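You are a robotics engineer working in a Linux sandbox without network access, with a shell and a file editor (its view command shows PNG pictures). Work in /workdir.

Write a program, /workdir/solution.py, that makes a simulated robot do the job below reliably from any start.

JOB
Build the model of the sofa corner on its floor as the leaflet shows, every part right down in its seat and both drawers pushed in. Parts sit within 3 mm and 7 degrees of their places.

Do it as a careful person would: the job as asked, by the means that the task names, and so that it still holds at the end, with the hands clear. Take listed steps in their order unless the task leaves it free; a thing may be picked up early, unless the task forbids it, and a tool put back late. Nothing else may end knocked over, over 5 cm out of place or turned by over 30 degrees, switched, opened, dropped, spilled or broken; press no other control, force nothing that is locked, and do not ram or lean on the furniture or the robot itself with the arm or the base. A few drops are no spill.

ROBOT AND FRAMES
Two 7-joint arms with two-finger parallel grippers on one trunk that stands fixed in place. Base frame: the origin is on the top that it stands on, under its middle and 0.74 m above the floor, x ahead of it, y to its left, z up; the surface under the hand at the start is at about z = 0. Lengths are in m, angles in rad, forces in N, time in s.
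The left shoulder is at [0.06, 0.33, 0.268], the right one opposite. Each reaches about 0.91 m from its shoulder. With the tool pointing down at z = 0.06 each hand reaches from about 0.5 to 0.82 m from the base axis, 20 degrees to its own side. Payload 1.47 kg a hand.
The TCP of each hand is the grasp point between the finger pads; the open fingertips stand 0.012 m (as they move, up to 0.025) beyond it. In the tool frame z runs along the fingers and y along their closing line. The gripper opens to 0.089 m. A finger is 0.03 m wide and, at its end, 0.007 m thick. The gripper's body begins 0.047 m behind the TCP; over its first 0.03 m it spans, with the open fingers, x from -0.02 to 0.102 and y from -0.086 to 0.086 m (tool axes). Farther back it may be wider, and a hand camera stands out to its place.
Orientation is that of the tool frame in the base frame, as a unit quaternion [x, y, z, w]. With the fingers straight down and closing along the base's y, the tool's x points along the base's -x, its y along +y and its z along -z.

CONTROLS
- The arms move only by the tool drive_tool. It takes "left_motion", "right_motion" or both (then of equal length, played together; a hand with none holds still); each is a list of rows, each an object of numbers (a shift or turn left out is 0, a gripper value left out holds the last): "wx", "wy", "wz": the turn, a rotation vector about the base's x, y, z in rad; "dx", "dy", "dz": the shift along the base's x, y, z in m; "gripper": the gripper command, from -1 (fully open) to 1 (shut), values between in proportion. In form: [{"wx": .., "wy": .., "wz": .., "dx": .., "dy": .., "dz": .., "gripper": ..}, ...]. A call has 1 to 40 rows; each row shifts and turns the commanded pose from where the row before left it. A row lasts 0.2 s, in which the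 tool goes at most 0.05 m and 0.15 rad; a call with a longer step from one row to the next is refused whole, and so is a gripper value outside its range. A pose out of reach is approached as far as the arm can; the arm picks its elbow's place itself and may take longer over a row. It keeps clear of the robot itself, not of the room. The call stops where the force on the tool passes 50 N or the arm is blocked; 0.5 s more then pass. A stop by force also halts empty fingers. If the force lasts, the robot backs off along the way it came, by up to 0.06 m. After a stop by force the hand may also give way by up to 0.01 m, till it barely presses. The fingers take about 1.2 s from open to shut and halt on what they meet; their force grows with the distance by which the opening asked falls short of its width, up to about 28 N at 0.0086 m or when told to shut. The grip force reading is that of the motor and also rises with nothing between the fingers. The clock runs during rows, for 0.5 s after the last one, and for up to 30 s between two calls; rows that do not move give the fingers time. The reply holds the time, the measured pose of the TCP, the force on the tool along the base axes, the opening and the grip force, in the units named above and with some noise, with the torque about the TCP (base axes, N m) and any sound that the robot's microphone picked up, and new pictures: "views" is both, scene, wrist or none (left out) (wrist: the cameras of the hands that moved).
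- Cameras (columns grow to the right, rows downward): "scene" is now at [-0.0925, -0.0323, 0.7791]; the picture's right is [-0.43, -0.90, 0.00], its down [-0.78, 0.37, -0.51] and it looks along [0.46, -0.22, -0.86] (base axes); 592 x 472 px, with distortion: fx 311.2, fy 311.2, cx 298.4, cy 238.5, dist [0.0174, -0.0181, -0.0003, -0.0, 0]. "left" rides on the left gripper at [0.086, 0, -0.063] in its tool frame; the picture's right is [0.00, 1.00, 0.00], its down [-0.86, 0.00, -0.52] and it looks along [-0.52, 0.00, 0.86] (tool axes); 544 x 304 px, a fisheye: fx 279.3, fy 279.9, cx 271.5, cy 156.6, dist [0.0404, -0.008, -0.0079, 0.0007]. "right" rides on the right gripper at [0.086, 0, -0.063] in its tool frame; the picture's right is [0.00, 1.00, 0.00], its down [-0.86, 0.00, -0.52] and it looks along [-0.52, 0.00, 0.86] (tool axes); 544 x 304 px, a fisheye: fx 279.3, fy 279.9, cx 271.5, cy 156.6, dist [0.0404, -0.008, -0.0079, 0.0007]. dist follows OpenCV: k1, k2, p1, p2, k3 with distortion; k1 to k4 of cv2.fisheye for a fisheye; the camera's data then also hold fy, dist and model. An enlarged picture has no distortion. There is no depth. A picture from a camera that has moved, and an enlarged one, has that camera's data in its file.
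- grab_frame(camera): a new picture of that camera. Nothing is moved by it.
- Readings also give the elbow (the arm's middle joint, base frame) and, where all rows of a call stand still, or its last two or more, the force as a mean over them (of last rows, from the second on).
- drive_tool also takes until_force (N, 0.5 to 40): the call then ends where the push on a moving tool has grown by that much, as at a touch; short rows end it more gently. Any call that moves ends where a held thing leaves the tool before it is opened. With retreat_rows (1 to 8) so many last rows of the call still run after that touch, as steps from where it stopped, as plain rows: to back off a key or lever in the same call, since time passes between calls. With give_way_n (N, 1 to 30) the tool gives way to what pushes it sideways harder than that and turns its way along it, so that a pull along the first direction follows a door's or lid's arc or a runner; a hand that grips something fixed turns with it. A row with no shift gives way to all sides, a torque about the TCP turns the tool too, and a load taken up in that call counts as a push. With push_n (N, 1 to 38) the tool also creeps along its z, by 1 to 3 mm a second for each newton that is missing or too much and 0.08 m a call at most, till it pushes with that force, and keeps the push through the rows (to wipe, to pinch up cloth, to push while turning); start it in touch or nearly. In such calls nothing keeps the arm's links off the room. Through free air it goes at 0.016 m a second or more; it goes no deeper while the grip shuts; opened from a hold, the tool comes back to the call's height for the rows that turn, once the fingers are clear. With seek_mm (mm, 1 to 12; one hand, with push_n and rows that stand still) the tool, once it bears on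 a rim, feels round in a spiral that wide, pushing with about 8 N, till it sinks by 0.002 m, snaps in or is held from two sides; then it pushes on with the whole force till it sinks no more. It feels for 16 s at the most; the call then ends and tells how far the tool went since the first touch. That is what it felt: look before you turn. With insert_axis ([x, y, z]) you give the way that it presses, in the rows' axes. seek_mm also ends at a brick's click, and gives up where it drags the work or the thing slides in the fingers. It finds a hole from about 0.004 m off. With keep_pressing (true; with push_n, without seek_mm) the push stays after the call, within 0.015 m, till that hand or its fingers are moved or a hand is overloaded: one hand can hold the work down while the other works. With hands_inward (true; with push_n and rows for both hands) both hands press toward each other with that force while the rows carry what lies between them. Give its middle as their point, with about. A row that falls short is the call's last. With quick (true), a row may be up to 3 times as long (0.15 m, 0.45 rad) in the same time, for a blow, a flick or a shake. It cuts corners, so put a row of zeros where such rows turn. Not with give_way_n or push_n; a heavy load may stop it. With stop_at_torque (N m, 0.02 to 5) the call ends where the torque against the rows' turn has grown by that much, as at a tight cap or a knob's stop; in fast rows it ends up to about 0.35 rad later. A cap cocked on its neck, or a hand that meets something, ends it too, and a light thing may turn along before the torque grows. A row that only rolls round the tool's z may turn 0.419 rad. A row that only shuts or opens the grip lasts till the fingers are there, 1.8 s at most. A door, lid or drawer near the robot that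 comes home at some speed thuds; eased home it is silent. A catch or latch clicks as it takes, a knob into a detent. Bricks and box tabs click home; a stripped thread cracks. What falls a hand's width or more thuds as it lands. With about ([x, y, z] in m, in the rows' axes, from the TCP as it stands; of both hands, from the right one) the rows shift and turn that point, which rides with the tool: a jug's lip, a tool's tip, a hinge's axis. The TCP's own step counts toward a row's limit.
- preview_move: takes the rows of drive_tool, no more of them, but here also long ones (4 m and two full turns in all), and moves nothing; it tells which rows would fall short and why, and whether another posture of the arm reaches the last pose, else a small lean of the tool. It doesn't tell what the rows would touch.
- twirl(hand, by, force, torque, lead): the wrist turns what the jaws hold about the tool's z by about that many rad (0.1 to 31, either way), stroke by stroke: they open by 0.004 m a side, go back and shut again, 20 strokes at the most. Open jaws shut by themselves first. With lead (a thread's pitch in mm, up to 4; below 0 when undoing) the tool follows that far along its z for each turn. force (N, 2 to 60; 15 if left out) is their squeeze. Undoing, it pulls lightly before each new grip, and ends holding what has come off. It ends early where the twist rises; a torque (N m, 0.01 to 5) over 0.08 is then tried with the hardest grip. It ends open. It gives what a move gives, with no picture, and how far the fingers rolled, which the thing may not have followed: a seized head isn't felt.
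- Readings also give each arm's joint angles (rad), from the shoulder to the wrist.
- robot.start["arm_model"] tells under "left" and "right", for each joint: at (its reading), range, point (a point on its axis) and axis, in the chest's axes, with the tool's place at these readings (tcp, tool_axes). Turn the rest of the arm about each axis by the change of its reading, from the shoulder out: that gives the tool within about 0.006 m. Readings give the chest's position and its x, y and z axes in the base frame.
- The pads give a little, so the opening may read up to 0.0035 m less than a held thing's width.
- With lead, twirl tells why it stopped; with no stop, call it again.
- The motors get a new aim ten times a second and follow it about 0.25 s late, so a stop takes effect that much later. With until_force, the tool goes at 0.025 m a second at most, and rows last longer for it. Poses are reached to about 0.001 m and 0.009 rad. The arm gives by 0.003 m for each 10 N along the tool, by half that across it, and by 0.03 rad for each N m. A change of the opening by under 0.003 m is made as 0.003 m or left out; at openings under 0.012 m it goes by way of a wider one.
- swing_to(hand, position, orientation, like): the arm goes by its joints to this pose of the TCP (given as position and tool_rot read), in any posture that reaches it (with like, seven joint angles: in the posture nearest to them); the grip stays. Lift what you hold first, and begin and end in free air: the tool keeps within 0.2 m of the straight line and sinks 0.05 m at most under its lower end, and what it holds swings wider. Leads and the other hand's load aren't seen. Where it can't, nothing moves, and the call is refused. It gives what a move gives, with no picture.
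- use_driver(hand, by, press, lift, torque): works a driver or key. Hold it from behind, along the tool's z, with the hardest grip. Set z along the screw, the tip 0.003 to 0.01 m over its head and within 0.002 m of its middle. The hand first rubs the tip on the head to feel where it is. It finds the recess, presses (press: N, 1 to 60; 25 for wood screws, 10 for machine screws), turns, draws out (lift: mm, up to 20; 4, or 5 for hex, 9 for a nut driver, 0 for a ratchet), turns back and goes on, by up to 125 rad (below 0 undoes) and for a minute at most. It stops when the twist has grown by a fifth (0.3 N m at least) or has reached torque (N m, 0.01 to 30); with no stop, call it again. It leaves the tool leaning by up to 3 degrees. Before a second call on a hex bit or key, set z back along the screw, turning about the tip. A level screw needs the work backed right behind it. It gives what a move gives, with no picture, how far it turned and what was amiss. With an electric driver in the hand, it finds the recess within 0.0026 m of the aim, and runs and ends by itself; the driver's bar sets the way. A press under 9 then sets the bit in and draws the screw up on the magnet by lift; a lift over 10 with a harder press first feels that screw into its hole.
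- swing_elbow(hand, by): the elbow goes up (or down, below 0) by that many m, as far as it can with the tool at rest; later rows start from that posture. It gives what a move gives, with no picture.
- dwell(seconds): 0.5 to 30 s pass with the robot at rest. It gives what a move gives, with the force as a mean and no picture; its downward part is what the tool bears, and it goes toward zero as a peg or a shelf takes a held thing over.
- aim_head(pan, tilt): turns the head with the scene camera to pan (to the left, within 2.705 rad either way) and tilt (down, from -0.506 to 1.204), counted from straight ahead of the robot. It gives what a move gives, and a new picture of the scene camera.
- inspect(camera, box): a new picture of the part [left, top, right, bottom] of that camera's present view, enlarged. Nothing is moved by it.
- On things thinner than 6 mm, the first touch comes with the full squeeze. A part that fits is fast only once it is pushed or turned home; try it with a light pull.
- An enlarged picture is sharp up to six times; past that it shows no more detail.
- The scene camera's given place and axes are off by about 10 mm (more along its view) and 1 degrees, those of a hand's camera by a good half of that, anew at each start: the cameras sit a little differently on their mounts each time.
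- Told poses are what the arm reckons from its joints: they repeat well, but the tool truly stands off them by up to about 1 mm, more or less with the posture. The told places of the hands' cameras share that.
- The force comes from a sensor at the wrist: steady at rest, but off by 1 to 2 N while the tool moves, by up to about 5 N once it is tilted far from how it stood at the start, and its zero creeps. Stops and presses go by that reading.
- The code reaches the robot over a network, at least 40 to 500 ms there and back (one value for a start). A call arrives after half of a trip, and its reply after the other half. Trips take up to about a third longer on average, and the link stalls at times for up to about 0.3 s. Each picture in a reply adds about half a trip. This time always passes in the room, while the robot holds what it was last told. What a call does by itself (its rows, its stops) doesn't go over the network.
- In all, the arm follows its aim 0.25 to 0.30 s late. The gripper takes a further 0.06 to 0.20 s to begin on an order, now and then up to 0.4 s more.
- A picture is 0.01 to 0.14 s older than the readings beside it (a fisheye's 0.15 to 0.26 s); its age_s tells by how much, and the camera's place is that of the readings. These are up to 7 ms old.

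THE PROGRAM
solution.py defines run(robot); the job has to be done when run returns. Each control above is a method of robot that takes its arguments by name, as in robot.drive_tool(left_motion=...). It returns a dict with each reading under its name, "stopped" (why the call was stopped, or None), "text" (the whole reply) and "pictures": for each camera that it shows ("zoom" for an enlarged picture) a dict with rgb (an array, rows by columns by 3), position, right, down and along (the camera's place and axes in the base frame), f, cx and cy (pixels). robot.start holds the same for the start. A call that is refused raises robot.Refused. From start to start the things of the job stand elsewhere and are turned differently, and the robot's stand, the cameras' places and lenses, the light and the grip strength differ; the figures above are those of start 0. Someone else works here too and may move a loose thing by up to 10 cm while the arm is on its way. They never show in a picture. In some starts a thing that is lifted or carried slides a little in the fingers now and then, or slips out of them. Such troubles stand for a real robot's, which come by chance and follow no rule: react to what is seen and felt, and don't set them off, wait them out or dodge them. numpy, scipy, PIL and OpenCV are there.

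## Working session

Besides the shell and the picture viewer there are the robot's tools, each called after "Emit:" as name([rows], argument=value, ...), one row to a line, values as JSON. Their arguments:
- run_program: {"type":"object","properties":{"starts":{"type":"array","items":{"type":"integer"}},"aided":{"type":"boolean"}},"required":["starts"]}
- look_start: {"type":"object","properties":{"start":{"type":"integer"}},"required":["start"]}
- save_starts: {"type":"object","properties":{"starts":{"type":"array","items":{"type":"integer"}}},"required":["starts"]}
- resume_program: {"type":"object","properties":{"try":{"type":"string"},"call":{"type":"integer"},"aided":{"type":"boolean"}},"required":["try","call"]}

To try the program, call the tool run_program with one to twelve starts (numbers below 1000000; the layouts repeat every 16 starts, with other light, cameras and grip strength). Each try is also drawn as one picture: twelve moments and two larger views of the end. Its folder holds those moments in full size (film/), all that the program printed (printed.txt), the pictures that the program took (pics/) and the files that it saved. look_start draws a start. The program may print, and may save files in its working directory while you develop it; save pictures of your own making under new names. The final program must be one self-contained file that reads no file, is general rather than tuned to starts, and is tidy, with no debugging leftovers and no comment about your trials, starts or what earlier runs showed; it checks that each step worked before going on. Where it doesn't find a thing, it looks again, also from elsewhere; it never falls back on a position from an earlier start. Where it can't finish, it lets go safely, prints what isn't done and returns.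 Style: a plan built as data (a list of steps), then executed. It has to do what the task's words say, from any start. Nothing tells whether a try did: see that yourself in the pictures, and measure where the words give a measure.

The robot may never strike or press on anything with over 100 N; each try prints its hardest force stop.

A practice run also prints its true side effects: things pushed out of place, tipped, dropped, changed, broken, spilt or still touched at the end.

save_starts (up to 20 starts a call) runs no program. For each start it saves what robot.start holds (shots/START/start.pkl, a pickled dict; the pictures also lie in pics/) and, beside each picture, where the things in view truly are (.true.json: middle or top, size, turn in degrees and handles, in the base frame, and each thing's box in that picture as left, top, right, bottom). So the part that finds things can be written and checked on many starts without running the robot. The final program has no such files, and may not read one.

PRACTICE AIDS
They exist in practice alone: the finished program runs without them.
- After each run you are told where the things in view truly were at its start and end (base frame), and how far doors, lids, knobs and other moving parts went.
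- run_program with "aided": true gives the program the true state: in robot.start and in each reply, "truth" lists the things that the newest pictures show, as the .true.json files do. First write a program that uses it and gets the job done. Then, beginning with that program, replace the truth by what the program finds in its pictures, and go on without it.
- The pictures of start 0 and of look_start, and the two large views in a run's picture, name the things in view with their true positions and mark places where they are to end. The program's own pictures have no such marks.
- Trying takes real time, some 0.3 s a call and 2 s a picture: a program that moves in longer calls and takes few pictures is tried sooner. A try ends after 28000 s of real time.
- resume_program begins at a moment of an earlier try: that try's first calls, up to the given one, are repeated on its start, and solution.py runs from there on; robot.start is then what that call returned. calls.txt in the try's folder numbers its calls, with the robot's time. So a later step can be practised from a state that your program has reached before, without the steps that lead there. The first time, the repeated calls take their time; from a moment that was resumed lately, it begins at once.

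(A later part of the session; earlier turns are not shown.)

Emit:
run_program(starts=[9,10,11,12,13,14,15], aided=true)

```text
start 9: the program crashed; ended at 60 s after 50 calls; force stops 0; side effects: none; picture: runs/015_start9/film.png
truly, at the start (base frame, m): model sofa leg middle [0.329, 0.267, 0.02], turned 59.0 degrees; model sofa leg middle [0.42, 0.169, 0.02], turned -47.0 degrees; model sofa leg middle [0.562, -0.009, 0.02], turned 165.0 degrees; model sofa base middle [0.308, 0.044, 0.012], turned -94.0 degrees; model seat pad middle [0.391, 0.004, 0.007], turned -101.0 degrees; model armrest middle [0.561, 0.049, 0.016], turned -137.0 degrees; model seat pad middle [0.438, 0.246, 0.007], turned -152.0 degrees; model armrest middle [0.392, 0.089, 0.016], turned 70.0 degrees; model sofa back middle [0.469, 0.037, 0.025], turned -89.0 degrees; model table trestle middle [0.279, -0.457, 0.025], turned -95.0 degrees; model table trestle middle [0.259, -0.531, 0.025], turned -80.0 degrees; model table top middle [0.072, -0.54, 0.005], turned -60.0 degrees; model lamp stand middle [0.245, -0.687, 0.056], turned 173.0 degrees; model lampshade middle [0.213, -0.583, 0.014], turned -74.0 degrees; model sideboard middle [0.39, -0.513, 0.039], turned -90.0 degrees; model drawer middle [0.571, -0.602, 0.01], turned 32.0 degrees
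truly, at the end (base frame, m): model sofa leg middle [0.035, -0.118, 0.02], turned -170.0 degrees; model sofa leg middle [0.329, 0.267, 0.02], turned 59.0 degrees; model sofa leg middle [0.42, 0.169, 0.02], turned -47.0 degrees; model sofa leg middle [0.562, -0.009, 0.02], turned 165.0 degrees; model sofa base middle [0.308, 0.044, 0.012], turned -94.0 degrees; model seat pad middle [0.391, 0.004, 0.007], turned -101.0 degrees; model armrest middle [0.561, 0.049, 0.016], turned -137.0 degrees; model seat pad middle [0.438, 0.246, 0.007], turned -152.0 degrees; model armrest middle [0.392, 0.089, 0.016], turned 70.0 degrees; model sofa back middle [0.469, 0.037, 0.025], turned -89.0 degrees; model table trestle middle [0.279, -0.457, 0.025], turned -95.0 degrees; model table trestle middle [0.259, -0.531, 0.025], turned -80.0 degrees; model table top middle [0.072, -0.54, 0.005], turned -60.0 degrees; model lamp stand middle [0.245, -0.687, 0.056], turned 173.0 degrees; model lampshade middle [0.213, -0.583, 0.014], turned -74.0 degrees; model sideboard middle [0.39, -0.513, 0.039], turned -90.0 degrees
[0.37 0.27 0.18] left [-1.7  7.2 14.7 -1.5 -3.9 -5.3] [ 339.7 -219.7] -90.0 [0.18 0.18 0.25 0.23 0.25] [-0.19 -0.49 -0.02]
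Traceback (most recent call last):
  File "solution.py", line 720, in swing
    reply = self.rig.call("swing_to", hand=self.name, position=T[:3, 3].tolist(), like=posture.tolist(),
  File "solution.py", line 760, in call
    reply = getattr(self.robot, control)(**arguments)
  File "solution.py", line 994, in f
    s.last=getattr(s.r,n)(**k); return s.last
           ~~~~~~~~~~~~~~^^^^^
Refused: it found no way there; nothing moved

During handling of the above exception, another exception occurred:

Traceback (most recent call last):
  File "solution.py", line 1012, in run
    if mv.visit(a,T):
       ~~~~~~~~^^^^^
  File "solution.py", line 977, in visit
    self.park(self.rig.other(arm))
    ~~~~~~~~~^^^^^^^^^^^^^^^^^^^^^
  File "solution.py", line 985, in park
    arm.swing(arm.parking)
    ~~~~~~~~~^^^^^^^^^^^^^
  File "solution.py", line 723, in swing
    raise Trouble(f"the {self.name} arm can't swing: {refusal}")
<run_path>.Trouble: the left arm can't swing: it found no way there; nothing moved

start 10: the program ran to its end; ended at 125 s after 78 calls; force stops 0; side effects: none; picture: runs/015_start10/film.png
truly, at the start (base frame, m): model sofa leg middle [0.151, -0.295, 0.006], turned 125.0 degrees; model sofa leg middle [0.421, 0.041, 0.02], turned 147.0 degrees; model sofa leg middle [0.108, 0.111, 0.02], turned 60.0 degrees; model sofa base middle [0.34, 0.08, 0.012], turned -92.0 degrees; model seat pad middle [0.445, 0.187, 0.007], turned -106.0 degrees; model armrest middle [0.347, 0.23, 0.016], turned 27.0 degrees; model seat pad middle [0.475, -0.251, 0.007], turned -67.0 degrees; model armrest middle [0.171, 0.205, 0.016], turned 137.0 degrees; model sofa back middle [0.479, 0.024, 0.025], turned 80.0 degrees; model table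 trestle middle [0.115, -0.404, 0.025], turned -94.0 degrees; model table trestle middle [0.194, -0.55, 0.025], turned -78.0 degrees; model table top middle [0.297, -0.508, 0.005], turned -97.0 degrees; model lamp stand middle [0.409, -0.779, 0.056], turned 57.0 degrees; model lampshade middle [0.141, -0.706, 0.014], turned 153.0 degrees; model sideboard middle [0.1, -0.571, 0.039], turned 70.0 degrees; model drawer middle [0.295, -0.66, 0.01], turned -57.0 degrees
truly, at the end (base frame, m): model sofa leg middle [0.063, -0.155, 0.02], turned 144.0 degrees; model sofa leg middle [0.151, -0.295, 0.006], turned 125.0 degrees; model sofa leg middle [0.421, 0.041, 0.02], turned 147.0 degrees; model sofa leg middle [0.108, 0.111, 0.02], turned 60.0 degrees; model sofa base middle [0.34, 0.08, 0.012], turned -92.0 degrees; model seat pad middle [0.445, 0.187, 0.007], turned -106.0 degrees; model armrest middle [0.347, 0.23, 0.016], turned 27.0 degrees; model seat pad middle [0.475, -0.251, 0.007], turned -67.0 degrees; model armrest middle [0.171, 0.205, 0.016], turned 137.0 degrees; model sofa back middle [0.479, 0.024, 0.025], turned 80.0 degrees; model table trestle middle [0.115, -0.404, 0.025], turned -94.0 degrees; model table trestle middle [0.194, -0.55, 0.025], turned -78.0 degrees; model table top middle [0.297, -0.508, 0.005], turned -97.0 degrees; model lampshade middle [0.141, -0.706, 0.014], turned 153.0 degrees; model drawer middle [0.295, -0.66, 0.01], turned -57.0 degrees; model drawer middle [0.376, -0.699, 0.01], turned -71.0 degrees
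[0.26 0.2  0.16] left [ 1.3 -2.2 -2.2 -1.1  2.7  3. ] [ 339.7 -220. ] -90.1 [0.15 0.14 0.26 0.33 0.15] [0.62 0.03 0.13]
[0.17 0.26 0.19] right [-0.4 -6.2 -0.9  1.9  9.6 -5.8] [ 340.2 -219.9] -90.12 [0.19 0.4  0.16 0.51 0.26] [-0.05 -0.42  0.08]

start 11: the program ran to its end; ended at 109 s after 78 calls; force stops 0; side effects: none; picture: runs/015_start11/film.png
truly, at the start (base frame, m): model sofa leg middle [0.149, 0.073, 0.02], turned -95.0 degrees; model sofa leg middle [0.399, 0.268, 0.02], turned -59.0 degrees; model sofa leg middle [0.089, -0.163, 0.02], turned 75.0 degrees; model sofa leg middle [0.135, -0.174, 0.02], turned 61.0 degrees; model sofa base middle [0.301, 0.052, 0.012], turned -89.0 degrees; model seat pad middle [0.393, 0.106, 0.007], turned 15.0 degrees; model armrest middle [0.605, 0.047, 0.016], turned 159.0 degrees; model seat pad middle [0.471, -0.25, 0.007], turned -85.0 degrees; model armrest middle [0.473, 0.085, 0.016], turned 88.0 degrees; model sofa back middle [0.487, -0.057, 0.025], turned -86.0 degrees; model table trestle middle [0.257, -0.489, 0.025], turned -95.0 degrees; model table trestle middle [0.106, -0.436, 0.025], turned -68.0 degrees; model table top middle [0.373, -0.521, 0.005], turned -73.0 degrees; model lamp stand middle [0.263, -0.711, 0.056], turned 64.0 degrees; model lampshade middle [0.48, -0.397, 0.014], turned -74.0 degrees; model sideboard middle [0.099, -0.567, 0.039], turned 165.0 degrees
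truly, at the end (base frame, m): model sofa leg middle [0.149, 0.073, 0.02], turned -95.0 degrees; model sofa leg middle [0.399, 0.268, 0.02], turned -59.0 degrees; model sofa leg middle [0.089, -0.163, 0.02], turned 75.0 degrees; model sofa leg middle [0.135, -0.174, 0.02], turned 61.0 degrees; model sofa base middle [0.301, 0.052, 0.012], turned -89.0 degrees; model seat pad middle [0.393, 0.106, 0.007], turned 15.0 degrees; model armrest middle [0.605, 0.047, 0.016], turned 159.0 degrees; model seat pad middle [0.471, -0.25, 0.007], turned -85.0 degrees; model armrest middle [0.473, 0.085, 0.016], turned 88.0 degrees; model sofa back middle [0.487, -0.057, 0.025], turned -86.0 degrees; model table trestle middle [0.257, -0.489, 0.025], turned -95.0 degrees; model table top middle [0.373, -0.521, 0.005], turned -73.0 degrees; model lampshade middle [0.48, -0.397, 0.014], turned -74.0 degrees; model sideboard middle [0.099, -0.567, 0.039], turned 165.0 degrees; model drawer middle [0.279, -0.569, 0.01], turned -152.0 degrees; model vase middle [0.187, -0.699, 0.019], turned -160.0 degrees
[0.15 0.17 0.23] left [ 5.1 -2.7  0.6 -3.3  4.4 -4.5] [ 340.3 -220.4] -89.98 [0.24 0.49 0.62 0.3  0.49] [-0.07 -0.62  0.01]
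[0.15 0.12 0.21] right [-0.3  3.  -0.4  4.3  6.6 -9.9] [ 339.8 -219.6] -89.71 [0.2  0.42 0.27 0.14 0.25] [-0.37  0.28  0.1 ]

start 12: the program ran to its end; ended at 132 s after 76 calls; force stops 0; side effects: none; picture: runs/015_start12/film.png
truly, at the start (base frame, m): model sofa leg middle [0.091, 0.124, 0.02], turned -144.0 degrees; model sofa leg middle [0.249, 0.25, 0.02], turned 66.0 degrees; model sofa leg middle [0.205, 0.425, 0.02], turned 124.0 degrees; model sofa leg middle [0.423, 0.26, 0.02], turned -93.0 degrees; model sofa base middle [0.3, 0.295, 0.012], turned -90.0 degrees; model seat pad middle [0.492, 0.049, 0.007], turned 80.0 degrees; model armrest middle [0.47, 0.519, 0.016], turned 81.0 degrees; model seat pad middle [0.435, 0.411, 0.007], turned 84.0 degrees; model armrest middle [0.37, 0.291, 0.016], turned 144.0 degrees; model sofa back middle [0.564, 0.327, 0.025], turned -87.0 degrees; model table trestle middle [0.339, -0.204, 0.025], turned -87.0 degrees; model table trestle middle [0.227, -0.272, 0.025], turned -67.0 degrees; model table top middle [0.554, -0.483, 0.005], turned 85.0 degrees; model lamp stand middle [0.157, -0.271, 0.056], turned 123.0 degrees; model lampshade middle [0.387, -0.545, 0.014], turned 26.0 degrees; model sideboard middle [0.126, -0.119, 0.039], turned -135.0 degrees
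truly, at the end (base frame, m): model sofa leg middle [0.091, 0.124, 0.02], turned -144.0 degrees; model sofa leg middle [0.249, 0.25, 0.02], turned 66.0 degrees; model sofa leg middle [0.205, 0.425, 0.02], turned 124.0 degrees; model sofa leg middle [0.423, 0.26, 0.02], turned -93.0 degrees; model sofa base middle [0.3, 0.295, 0.012], turned -90.0 degrees; model seat pad middle [0.492, 0.049, 0.007], turned 80.0 degrees; model armrest middle [0.47, 0.519, 0.016], turned 81.0 degrees; model seat pad middle [0.435, 0.411, 0.007], turned 84.0 degrees; model armrest middle [0.37, 0.291, 0.016], turned 144.0 degrees; model sofa back middle [0.564, 0.327, 0.025], turned -87.0 degrees; model table trestle middle [0.339, -0.204, 0.025], turned -87.0 degrees; model table trestle middle [0.227, -0.272, 0.025], turned -67.0 degrees; model table top middle [0.554, -0.483, 0.005], turned 85.0 degrees; model lamp stand middle [0.157, -0.271, 0.056], turned 123.0 degrees; model lampshade middle [0.387, -0.545, 0.014], turned 26.0 degrees; model sideboard middle [0.126, -0.119, 0.039], turned -135.0 degrees
[0.23 0.21 0.15] left [ -2.    4.1 -12.4   6.5  -1.3  -2.5] [339.8  30.7] -89.76 [0.29 0.36 0.22 0.18 0.44] [0.49 0.12 0.1 ]
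[0.32 0.3  0.16] right [-2.   5.6 10.4 -9.5 -9.2  2.1] [339.4  30.6] -89.96 [0.24 0.14 0.24 0.47 0.16] [-0.09 -0.48  0.05]

start 13: the program ran to its end; ended at 106 s after 78 calls; force stops 0; side effects: none; picture: runs/015_start13/film.png
truly, at the start (base frame, m): model sofa leg middle [0.169, 0.246, 0.02], turned -1.0 degrees; model sofa leg middle [0.128, -0.073, 0.02], turned -149.0 degrees; model sofa leg middle [0.495, 0.206, 0.02], turned -6.0 degrees; model sofa leg middle [0.125, 0.243, 0.02], turned 15.0 degrees; model sofa base middle [0.298, 0.151, 0.012], turned -87.0 degrees; model seat pad middle [0.384, 0.115, 0.007], turned -89.0 degrees; model armrest middle [0.032, 0.19, 0.016], turned -77.0 degrees; model seat pad middle [0.431, 0.406, 0.007], turned 78.0 degrees; model armrest middle [0.511, 0.097, 0.016], turned 77.0 degrees; model sofa back middle [0.447, 0.17, 0.025], turned -96.0 degrees; model table trestle middle [0.325, -0.379, 0.025], turned -68.0 degrees; model table trestle middle [0.215, -0.424, 0.025], turned -98.0 degrees; model table top middle [0.111, -0.168, 0.005], turned 177.0 degrees; model lamp stand middle [0.591, -0.51, 0.056], turned 115.0 degrees; model lampshade middle [0.531, -0.482, 0.014], turned -154.0 degrees; model sideboard middle [0.16, -0.562, 0.039], turned 94.0 degrees
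truly, at the end (base frame, m): model sofa leg middle [0.169, 0.246, 0.02], turned -1.0 degrees; model sofa leg middle [0.128, -0.073, 0.02], turned -149.0 degrees; model sofa leg middle [0.495, 0.206, 0.02], turned -6.0 degrees; model sofa leg middle [0.125, 0.243, 0.02], turned 15.0 degrees; model sofa base middle [0.298, 0.151, 0.012], turned -87.0 degrees; model seat pad middle [0.384, 0.115, 0.007], turned -89.0 degrees; model armrest middle [0.032, 0.19, 0.016], turned -77.0 degrees; model seat pad middle [0.431, 0.406, 0.007], turned 78.0 degrees; model armrest middle [0.511, 0.097, 0.016], turned 77.0 degrees; model sofa back middle [0.447, 0.17, 0.025], turned -96.0 degrees; model table trestle middle [0.325, -0.379, 0.025], turned -68.0 degrees; model table trestle middle [0.215, -0.424, 0.025], turned -98.0 degrees; model table top middle [0.111, -0.168, 0.005], turned 177.0 degrees; model lamp stand middle [0.591, -0.51, 0.056], turned 115.0 degrees; model lampshade middle [0.531, -0.482, 0.014], turned -154.0 degrees; model drawer middle [0.327, -0.476, 0.01], turned 162.0 degrees
[0.16 0.24 0.13] left [ -5.9  -3.5   3.6 -16.1 -10.8  -6.2] [ 339.9 -120.1] -89.99 [0.37 0.4  0.42 0.18 0.34] [0.66 0.29 0.03]
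[0.16 0.23 0.15] right [3.4 0.8 7.5 0.6 8.4 0.5] [ 340.2 -118.4] -89.81 [0.61 0.57 0.29 0.37 0.44] [-0.13 -0.65  0.05]

start 14: the program ran to its end; ended at 115 s after 76 calls; force stops 0; side effects: none; picture: runs/015_start14/film.png
truly, at the start (base frame, m): model sofa leg middle [0.478, -0.164, 0.02], turned -134.0 degrees; model sofa leg middle [0.24, 0.171, 0.02], turned -30.0 degrees; model sofa leg middle [0.016, -0.125, 0.02], turned -117.0 degrees; model sofa leg middle [0.117, 0.175, 0.02], turned -114.0 degrees; model sofa base middle [0.319, 0.091, 0.012], turned 95.0 degrees; model seat pad middle [0.164, 0.239, 0.007], turned -59.0 degrees; model armrest middle [0.386, 0.189, 0.016], turned 178.0 degrees; model seat pad middle [0.108, 0.075, 0.007], turned 175.0 degrees; model armrest middle [0.481, -0.099, 0.016], turned -157.0 degrees; model sofa back middle [0.464, 0.111, 0.025], turned 5.0 degrees; model table trestle middle [0.151, -0.412, 0.025], turned -103.0 degrees; model table trestle middle [0.311, -0.543, 0.025], turned -91.0 degrees; model table top middle [0.121, -0.626, 0.005], turned -47.0 degrees; model lamp stand middle [0.38, -0.482, 0.056], turned -46.0 degrees; model lampshade middle [0.289, -0.783, 0.014], turned -41.0 degrees; model sideboard middle [0.335, -0.593, 0.039], turned -6.0 degrees
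truly, at the end (base frame, m): model sofa leg middle [0.478, -0.164, 0.02], turned -134.0 degrees; model sofa leg middle [0.24, 0.171, 0.02], turned -30.0 degrees; model sofa leg middle [0.016, -0.125, 0.02], turned -117.0 degrees; model sofa leg middle [0.117, 0.175, 0.02], turned -114.0 degrees; model sofa base middle [0.319, 0.091, 0.012], turned 95.0 degrees; model seat pad middle [0.164, 0.239, 0.007], turned -59.0 degrees; model armrest middle [0.386, 0.189, 0.016], turned 178.0 degrees; model seat pad middle [0.108, 0.075, 0.007], turned 175.0 degrees; model armrest middle [0.481, -0.099, 0.016], turned -157.0 degrees; model sofa back middle [0.464, 0.111, 0.025], turned 5.0 degrees; model table trestle middle [0.151, -0.412, 0.025], turned -103.0 degrees; model table trestle middle [0.311, -0.543, 0.025], turned -91.0 degrees; model table top middle [0.121, -0.626, 0.005], turned -47.0 degrees; model lamp stand middle [0.38, -0.482, 0.056], turned -46.0 degrees; model sideboard middle [0.335, -0.593, 0.039], turned -6.0 degrees; model drawer middle [0.553, -0.512, 0.01], turned 14.0 degrees
[0.32 0.21 0.24] left [-2.2 -5.3  6.5 -0.2 11.5 -3.1] [ 339.4 -219.8] -90.07 [0.49 0.16 0.31 0.31 0.15] [ 0.75 -0.04  0.05]
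[0.21 0.26 0.13] right [-1.8  3.   1.8 11.9 -4.5 -1.1] [ 340.3 -219.6] -89.88 [0.27 0.17 0.15 0.14 0.26] [-0.41 -0.38  0.04]

start 15: the program ran to its end; ended at 111 s after 76 calls; force stops 0; side effects: none; picture: runs/015_start15/film.png
truly, at the start (base frame, m): model sofa leg middle [0.096, -0.07, 0.02], turned -23.0 degrees; model sofa leg middle [0.073, 0.064, 0.02], turned 39.0 degrees; model sofa leg middle [0.111, 0.014, 0.02], turned 48.0 degrees; model sofa leg middle [0.143, -0.091, 0.02], turned -84.0 degrees; model sofa base middle [0.07, 0.16, 0.012], turned 166.0 degrees; model seat pad middle [0.217, 0.293, 0.007], turned 132.0 degrees; model armrest middle [0.376, 0.25, 0.016], turned -141.0 degrees; model seat pad middle [0.312, 0.115, 0.007], turned 49.0 degrees; model armrest middle [0.342, 0.348, 0.016], turned -40.0 degrees; model sofa back middle [0.538, 0.201, 0.025], turned 7.0 degrees; model table trestle middle [0.306, -0.387, 0.025], turned -76.0 degrees; model table trestle middle [0.195, -0.445, 0.025], turned -78.0 degrees; model table top middle [0.124, -0.196, 0.005], turned -117.0 degrees; model lamp stand middle [0.545, -0.616, 0.056], turned 179.0 degrees; model lampshade middle [0.395, -0.622, 0.014], turned -44.0 degrees; model sideboard middle [0.476, -0.266, 0.039], turned -101.0 degrees
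truly, at the end (base frame, m): model sofa leg middle [0.096, -0.07, 0.02], turned -23.0 degrees; model sofa leg middle [0.073, 0.064, 0.02], turned 39.0 degrees; model sofa leg middle [0.111, 0.014, 0.02], turned 48.0 degrees; model sofa leg middle [0.143, -0.091, 0.02], turned -84.0 degrees; model sofa base middle [0.07, 0.16, 0.012], turned 166.0 degrees; model seat pad middle [0.217, 0.293, 0.007], turned 132.0 degrees; model armrest middle [0.376, 0.25, 0.016], turned -141.0 degrees; model seat pad middle [0.312, 0.115, 0.007], turned 49.0 degrees; model armrest middle [0.342, 0.348, 0.016], turned -40.0 degrees; model sofa back middle [0.538, 0.201, 0.025], turned 7.0 degrees; model table trestle middle [0.306, -0.387, 0.025], turned -76.0 degrees; model table trestle middle [0.195, -0.445, 0.025], turned -78.0 degrees; model table top middle [0.124, -0.196, 0.005], turned -117.0 degrees; model lamp stand middle [0.545, -0.616, 0.056], turned 179.0 degrees; model lampshade middle [0.395, -0.622, 0.014], turned -44.0 degrees; model sideboard middle [0.476, -0.266, 0.039], turned -101.0 degrees
[0.29 0.18 0.13] left [ -2.2  -4.9 -12.4   7.   -4.3   9.2] [ 340.1 -119.7] -90.01 [0.13 0.28 0.16 0.23 0.23] [-0.39 -0.43  0.11]
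[0.16 0.19 0.11] right [ 2.2  0.6  0.1 -6.1  6.1 -7.7] [ 341.  -119.4] -89.81 [0.27 0.28 0.16 0.28 0.3 ] [-0.04  0.52  0.06]
```

```bash
cd /workdir && ls && wc -l src/*.py dev/*.py
```

```text
dev
pics
runs
shots
solution.py
src
start0
  174 src/a_geometry.py
  161 src/b_space.py
  179 src/c_view.py
   87 src/d_parts.py
  174 src/e_robot.py
   82 src/f_sight.py
  129 src/g_moves.py
   57 dev/base.py
    5 dev/build.py
    9 dev/data.py
   54 dev/dims.py
   26 dev/kin.py
   22 dev/lib.py
   14 dev/mont.py
   10 dev/pm.py
    8 dev/t1.py
   10 dev/t10.py
    9 dev/t11.py
    8 dev/t12.py
   42 dev/t2.py
   27 dev/t3.py
   27 dev/t3b.py
   24 dev/t4.py
   14 dev/t5.py
   22 dev/t6.py
   26 dev/t7.py
    8 dev/t8.py
   36 dev/t9.py
   40 dev/vis.py
   54 dev/x1.py
   42 dev/x2.py
   40 dev/x3.py
 1620 total
```

```bash
cd /workdir && cat src/a_geometry.py src/b_space.py
```

```text
import itertools
from dataclasses import dataclass, field

import cv2
import numpy as np
from scipy.optimize import least_squares
from scipy.spatial import ConvexHull
from scipy.spatial.transform import Rotation

MM = 1e-3
DEG = np.pi / 180
UP = np.array([0.0, 0.0, 1.0])
inv = np.linalg.inv
norm = np.linalg.norm


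# ---------------------------------------------------------------------------
# Frames: 4 x 4 matrices
# ---------------------------------------------------------------------------

def frame(position=(0, 0, 0), turn=(0, 0, 0)):
    """A frame from its origin and a rotation vector or matrix."""
    T = np.eye(4)
    T[:3, 3] = position
    T[:3, :3] = turn if np.ndim(turn) == 2 else Rotation.from_rotvec(turn).as_matrix()
    return T


def upright(x, y, z=0.0, yaw=0.0):
    return frame((x, y, z), (0, 0, yaw))


def twist(v):
    return frame(v[:3], v[3:])


def turn_of(T):
    return Rotation.from_matrix(T[:3, :3]).as_rotvec()


def yaw_of(T):
    return np.arctan2(T[1, 0] - T[0, 1], T[0, 0] + T[1, 1])


def apply(T, points):
    return np.asarray(points) @ T[:3, :3].T + T[:3, 3]


def shifted(T, step):
    return frame(step) @ T


def unit(v):
    return v / np.maximum(norm(v, axis=-1, keepdims=True), 1e-12)


def dot(a, b):
    return (a * b).sum(-1)


def wrap(angle):
    return (angle + np.pi) % (2 * np.pi) - np.pi


# ---------------------------------------------------------------------------
# Shapes: convex solids and outlines on their faces (sizes in mm)
# ---------------------------------------------------------------------------

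OUTLINE, CREASE, HOLE = range(3)


class Solid:
    """A convex body with its faces and edges."""

    def __init__(self, points, creases=True):
        points = np.asarray(points, float) * MM
        hull = ConvexHull(points)
        normals = hull.equations[:, :3]
        one, two = np.repeat(np.arange(len(normals)), 3), hull.neighbors.ravel()
        bend = dot(normals[one], normals[two])
        keep = (one < two) & (bend < 1 - 1e-8)
        self.corners = points[hull.vertices]
        self.planes = np.unique(hull.equations.round(7), axis=0)
        self.edges = np.stack([points[hull.simplices[:, [1, 2, 0]].ravel()],
                               points[hull.simplices[:, [2, 0, 1]].ravel()],
                               normals[one], normals[two]], 1)[keep]
        self.sharp = (bend < 0.5)[keep] & creases

    def blocks(self, eye, ends):
        """Which of the lines from the eye to these points pass through the body."""
        height = self.planes[:, :3] @ eye + self.planes[:, 3]
        rate = (ends - eye) @ self.planes[:, :3].T
        at = -height / np.where(np.abs(rate) < 1e-12, 1e-12, rate)
        enter = np.where(rate < 0, at, 0).max(1)
        return np.maximum(enter, 0) < np.minimum(np.where(rate >= 0, at, 1).min(1), 1)


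def box(x, y, z, rounded=0.0, creases=True):
    """A box over the ranges x, y and z."""
    low, high = np.array([x, y, z], float).T
    corners = np.array(list(itertools.product(*zip(low + rounded, high - rounded))))
    if not rounded:
        return Solid(corners, creases)
    octant = unit(np.array([v for v in itertools.product(range(4), repeat=3) if sum(v) == 3], float))
    signs = np.sign(corners - (low + high) / 2)
    return Solid((corners[:, None] + rounded * signs[:, None] * octant).reshape(-1, 3), False)


def circle(x, y, z, radius, sides=32):
    angles = np.arange(sides) * 2 * np.pi / sides
    return np.c_[x + radius * np.cos(angles), y + radius * np.sin(angles), np.full(sides, z)]


def rectangle(x, y, z, width, depth):
    return [(x + i * width / 2, y + j * depth / 2, z) for i, j in ((-1, -1), (1, -1), (1, 1), (-1, 1))]


def turned(profile, x=0.0, y=0.0, sides=32, creases=False):
    """A convex body of revolution from (height, radius) pairs."""
    return Solid(np.vstack([circle(x, y, z, r, sides) for z, r in profile]), creases)


def span(size, middle=0.0):
    return middle - size / 2, middle + size / 2


class Shape:
    """Solids, and dark holes in their faces (corners counter-clockwise, seen from outside)."""

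    def __init__(self, solids, holes=(), outlined=True):
        self.solids = solids
        edges = [s.edges for s in solids if outlined]
        kinds = [np.where(s.sharp, CREASE, OUTLINE) for s in solids if outlined]
        for hole in holes:
            ring = np.asarray(hole, float) * MM
            normal = np.tile(unit(np.cross(ring[1] - ring[0], ring[2] - ring[1])), (len(ring), 1))
            edges.append(np.stack([ring, np.roll(ring, -1, 0), normal, normal], 1))
            kinds.append(np.full(len(ring), HOLE))
        self.edges, self.kinds = np.concatenate(edges), np.concatenate(kinds)
        self.corners = np.vstack([s.corners for s in solids])
        self.low, self.high = self.corners.min(0), self.corners.max(0)
        self.middle = (self.low + self.high) / 2
        self.radius = norm(self.corners - self.middle, axis=1).max()

    def blocks(self, eye, ends):
        hit = np.zeros(len(ends), bool)
        along = unit(ends - eye)
        near = norm(np.cross(self.middle - eye, along), axis=1) < self.radius
        if near.any():
            for solid in self.solids:
                hit[near] |= solid.blocks(eye, ends[near])
        return hit

    def contour(self, eye, step):
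        """Points on the edges that the eye sees, with outward direction, share of length and kind."""
        a, b, one, two = self.edges.transpose(1, 0, 2)
        sight = unit(eye - a)
        faces = np.array([dot(sight, one), dot(sight, two)])
        rim = (faces[0] > 0) != (faces[1] > 0)
        seen = rim | ((faces.min(0) > 0.12) & (self.kinds != OUTLINE))
        across = np.cross(b - a, sight)[seen]
        kind = np.where(rim, OUTLINE, self.kinds)[seen]
        outward = unit(across) * np.where((kind == HOLE) | (dot(across, (one + two)[seen]) > 0), 1, -1)[:, None]
        length = norm(across, axis=1) / step
        count = np.maximum(1, np.round(length)).astype(int)
        index = np.repeat(np.arange(len(count)), count)
        part = (np.arange(len(index)) - np.repeat(np.cumsum(count) - count, count) + 0.5) / count[index]
        points = a[seen][index] + part[:, None] * (b - a)[seen][index]
        outward, kind, share = outward[index], kind[index], (length / count)[index]
        ray = unit(points - eye)
        probe = points + np.where(kind[:, None] == OUTLINE, 0.3 * MM * outward + 4 * MM * ray, -0.6 * MM * ray)
        keep = share > 0.04
        keep[keep] = ~self.blocks(eye, probe[keep])
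        return points[keep], outward[keep], share[keep], kind[keep]


# ---------------------------------------------------------------------------
# Room taken up by things: blocks with round edges, each a 5 x 3 array of
# middle, three half sides and radius
# ---------------------------------------------------------------------------

def block(x, y, z, radius=0.0):
    """A block over the ranges x, y and z (mm)."""
    low, high = np.sort([x, y, z], axis=1).T * MM
    return np.vstack([(low + high) / 2, np.diag((high - low) / 2 - radius * MM), [radius * MM, 0, 0]])


def capsule(a, b, radius):
    a, b = np.broadcast_arrays(np.asarray(a, float), b)
    return np.stack([(a + b) / 2, (b - a) / 2, 0 * a, 0 * a, 0 * a + (radius, 0, 0)], -2)


def carried(T, blocks):
    """The blocks at one frame, or at each of many."""
    moved = np.asarray(blocks) @ np.swapaxes(T[..., None, :3, :3], -1, -2)
    moved[..., 0, :] += T[..., None, :3, 3]
    moved[..., 4, :] = np.asarray(blocks)[..., 4, :]
    return moved


def nearest(blocks, points):
    """The points of the blocks' cores that are nearest to these."""
    middle, sides = blocks[..., 0, :], blocks[..., 1:4, :]
    share = np.einsum("...ij,...j->...i", sides, points - middle) / (dot(sides, sides) + 1e-12)
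    return middle + np.einsum("...i,...ij->...j", np.clip(share, -1, 1), sides)


def clearance(blocks, others, far=0.03):
    """For each set of blocks the least gap to the others, up to far; below 0 where they meet."""
    flat = blocks.reshape(-1, 5, 3)
    gaps = np.full(len(flat), far)
    extent = np.abs(flat[:, 1:4]).sum(1) + flat[:, 4, :1] + far
    low, high = (flat[:, 0] - extent).T.copy(), (flat[:, 0] + extent).T.copy()
    for other in others:
        size = np.abs(other[1:4]).sum(0) + other[4, 0]
        near = np.flatnonzero((low < (other[0] + size)[:, None]).all(0) & (high > (other[0] - size)[:, None]).all(0))
        if not len(near):
            continue
        a = flat[near]
        here = a[:, 0]
        for _ in range(4):
            there = nearest(other, here)
            here = nearest(a, there)
        sides = np.concatenate([a[:, 1:4], np.broadcast_to(other[1:4], (len(a), 3, 3))], 1)
        axes = unit(np.concatenate([sides, (here - there)[:, None]], 1))
        apart = np.abs(dot(axes, (a[:, 0] - other[0])[:, None])) - np.abs(axes @ sides.transpose(0, 2, 1)).sum(2)
        gaps[near] = np.minimum(gaps[near], apart.max(1) - a[:, 4, 0] - other[4, 0])
    return gaps.reshape(blocks.shape[:-2]).min(-1)


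# ---------------------------------------------------------------------------
# The hand and the arm
# ---------------------------------------------------------------------------

OPEN = 0.0888
DOWN = frame(turn=(0, np.pi, 0))


def fingertip(gap):
    """How far the fingertips stand beyond the TCP."""
    return np.sqrt(0.0575 ** 2 - (gap / 2 - 0.008) ** 2) - 0.0326


def finger_ranges(gap):
    inner, tip = gap / 2 / MM, fingertip(gap) / MM
    return [((-x, x), sorted((side * y0, side * y1)), z) for side in (-1, 1) for x, y0, y1, z in (
        (16, inner, inner + 7, (tip - 38, tip)),
        (8, inner + 7, inner + 14, (tip - 38, tip - 10)),
        (16, inner, inner + 28, (tip - 54, tip - 36)))]


def hand_blocks(gap):
    """Fingers, knuckles, body and camera in the tool frame."""
    return np.array([block(*ranges) for ranges in finger_ranges(gap)] + [
        block((-20, 20), span(gap / MM + 84), (-105, fingertip(gap) / MM - 54), 8),
        block((-40, 40), (-55, 55), (-160, -75), 25),
        block((-62, -30), (-25, 25), (-115, -72), 5),
        block((20, 104), (-24, 24), (-100, -47), 5)])


class Chain:
    """The joints of one arm. All methods take many postures at once."""

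    def __init__(self, model, chest):
        self.zero = np.array(model["at"])
        self.low, self.high = np.array(model["range"]).T
        self.points = apply(chest, model["point"])
        self.axes = unit(np.array(model["axis"]) @ chest[:3, :3].T)
        self.tool = chest @ frame(model["tcp"], Rotation.from_matrix(np.array(model["tool_axes"]).T).as_matrix())
        self.cross = np.cross(np.eye(3), self.axes[:, None])
        self.foot = self.points[0] * (1, 1, 0)
        self.sense = np.sign(self.axes[0, 2])

    def forward(self, q):
        """Tool frames, and the joints' points and axes."""
        q = np.atleast_2d(q) - self.zero
        turns = (np.eye(3) + np.sin(q)[..., None, None] * self.cross
                 + (1 - np.cos(q))[..., None, None] * (self.cross @ self.cross))
        T = np.tile(np.eye(4), (len(q), 1, 1))
        points, axes = np.empty((2, len(q), 7, 3))
        for i in range(7):
            points[:, i] = T[:, :3, :3] @ self.points[i] + T[:, :3, 3]
            axes[:, i] = T[:, :3, :3] @ self.axes[i]
            T[:, :3, :3] = T[:, :3, :3] @ turns[:, i]
            T[:, :3, 3] = points[:, i] - T[:, :3, :3] @ self.points[i]
        return T @ self.tool, points, axes

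    def solve(self, goals, q, rounds):
        """Postures for these tool frames, reached from q by the least motion, and what they miss by."""
        for _ in range(rounds):
            T, points, axes = self.forward(q)
            turn = Rotation.from_matrix(goals[:, :3, :3] @ T[:, :3, :3].transpose(0, 2, 1)).as_rotvec()
            miss = np.c_[goals[:, :3, 3] - T[:, :3, 3], 0.25 * turn]
            rates = np.concatenate([np.cross(axes, T[:, None, :3, 3] - points), 0.25 * axes], 2)
            step = (rates @ np.linalg.solve(rates.transpose(0, 2, 1) @ rates + 2e-4 * np.eye(6), miss[..., None]))[..., 0]
            q = q + step / np.maximum(1, np.abs(step).max(1, keepdims=True) / 0.5)
        return q, norm(miss, axis=1)

    def follow(self, paths, q):
        """The postures along paths of tool frames, and the most that each path is missed by."""
        q = np.broadcast_to(q, (len(paths), 7))
        postures, worst = [], np.zeros(len(paths))
        for goals in paths.transpose(1, 0, 2, 3):
            q, miss = self.solve(goals, q, 3)
            postures.append(q)
            worst = np.maximum(worst, miss)
        return np.stack(postures, 1), worst

    def leeway(self, q):
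        return np.minimum(q - self.low, self.high - q).min(-1)

    def poised(self, bearing, roll=0.0):
        """The posture with the elbow up and the tool high and pointing down, toward this bearing."""
        return np.stack(np.broadcast_arrays(self.sense * bearing, -0.1, 0.0, 1.85, 0.0, 1.39, roll), -1)

    def above(self, tools):
        """The poised posture with the bearing and the yaw of a tool frame, or of each of many."""
        where = tools[..., :3, 3] - self.foot
        bearing = np.arctan2(where[..., 1], where[..., 0])
        yaw = np.arctan2(tools[..., 1, 0] + tools[..., 0, 1], tools[..., 0, 0] - tools[..., 1, 1])
        bearing = np.clip(bearing, -1.5, 1.5)
        return self.poised(bearing, np.clip(self.sense * wrap(bearing - yaw), -2.9, 2.9))

    def links(self, q):
        """Blocks of the column, upper arm, elbow, forearm and wrist."""
        T, points, axes = self.forward(q)
        shoulder, bend, elbow, wrist, roll = points[:, [0, 2, 3, 4, 6]].transpose(1, 0, 2)
        along, tool = unit(wrist - elbow), T[:, :3, 2]
        return np.stack([capsule(self.foot, shoulder, 0.066),
                         capsule(shoulder - 0.03 * axes[:, 1], shoulder + 0.03 * axes[:, 1], 0.066),
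                         capsule(shoulder, bend, 0.06),
                         capsule(elbow - 0.03 * axes[:, 3], elbow + 0.03 * axes[:, 3], 0.06),
                         capsule(wrist + 0.26 * axes[:, 4] * np.sign(dot(axes[:, 4], -along))[:, None], wrist, 0.055),
                         capsule(wrist - 0.04 * axes[:, 5], wrist + 0.04 * axes[:, 5], 0.05),
                         capsule(roll - 0.11 * tool, roll, 0.045)], 1)
```

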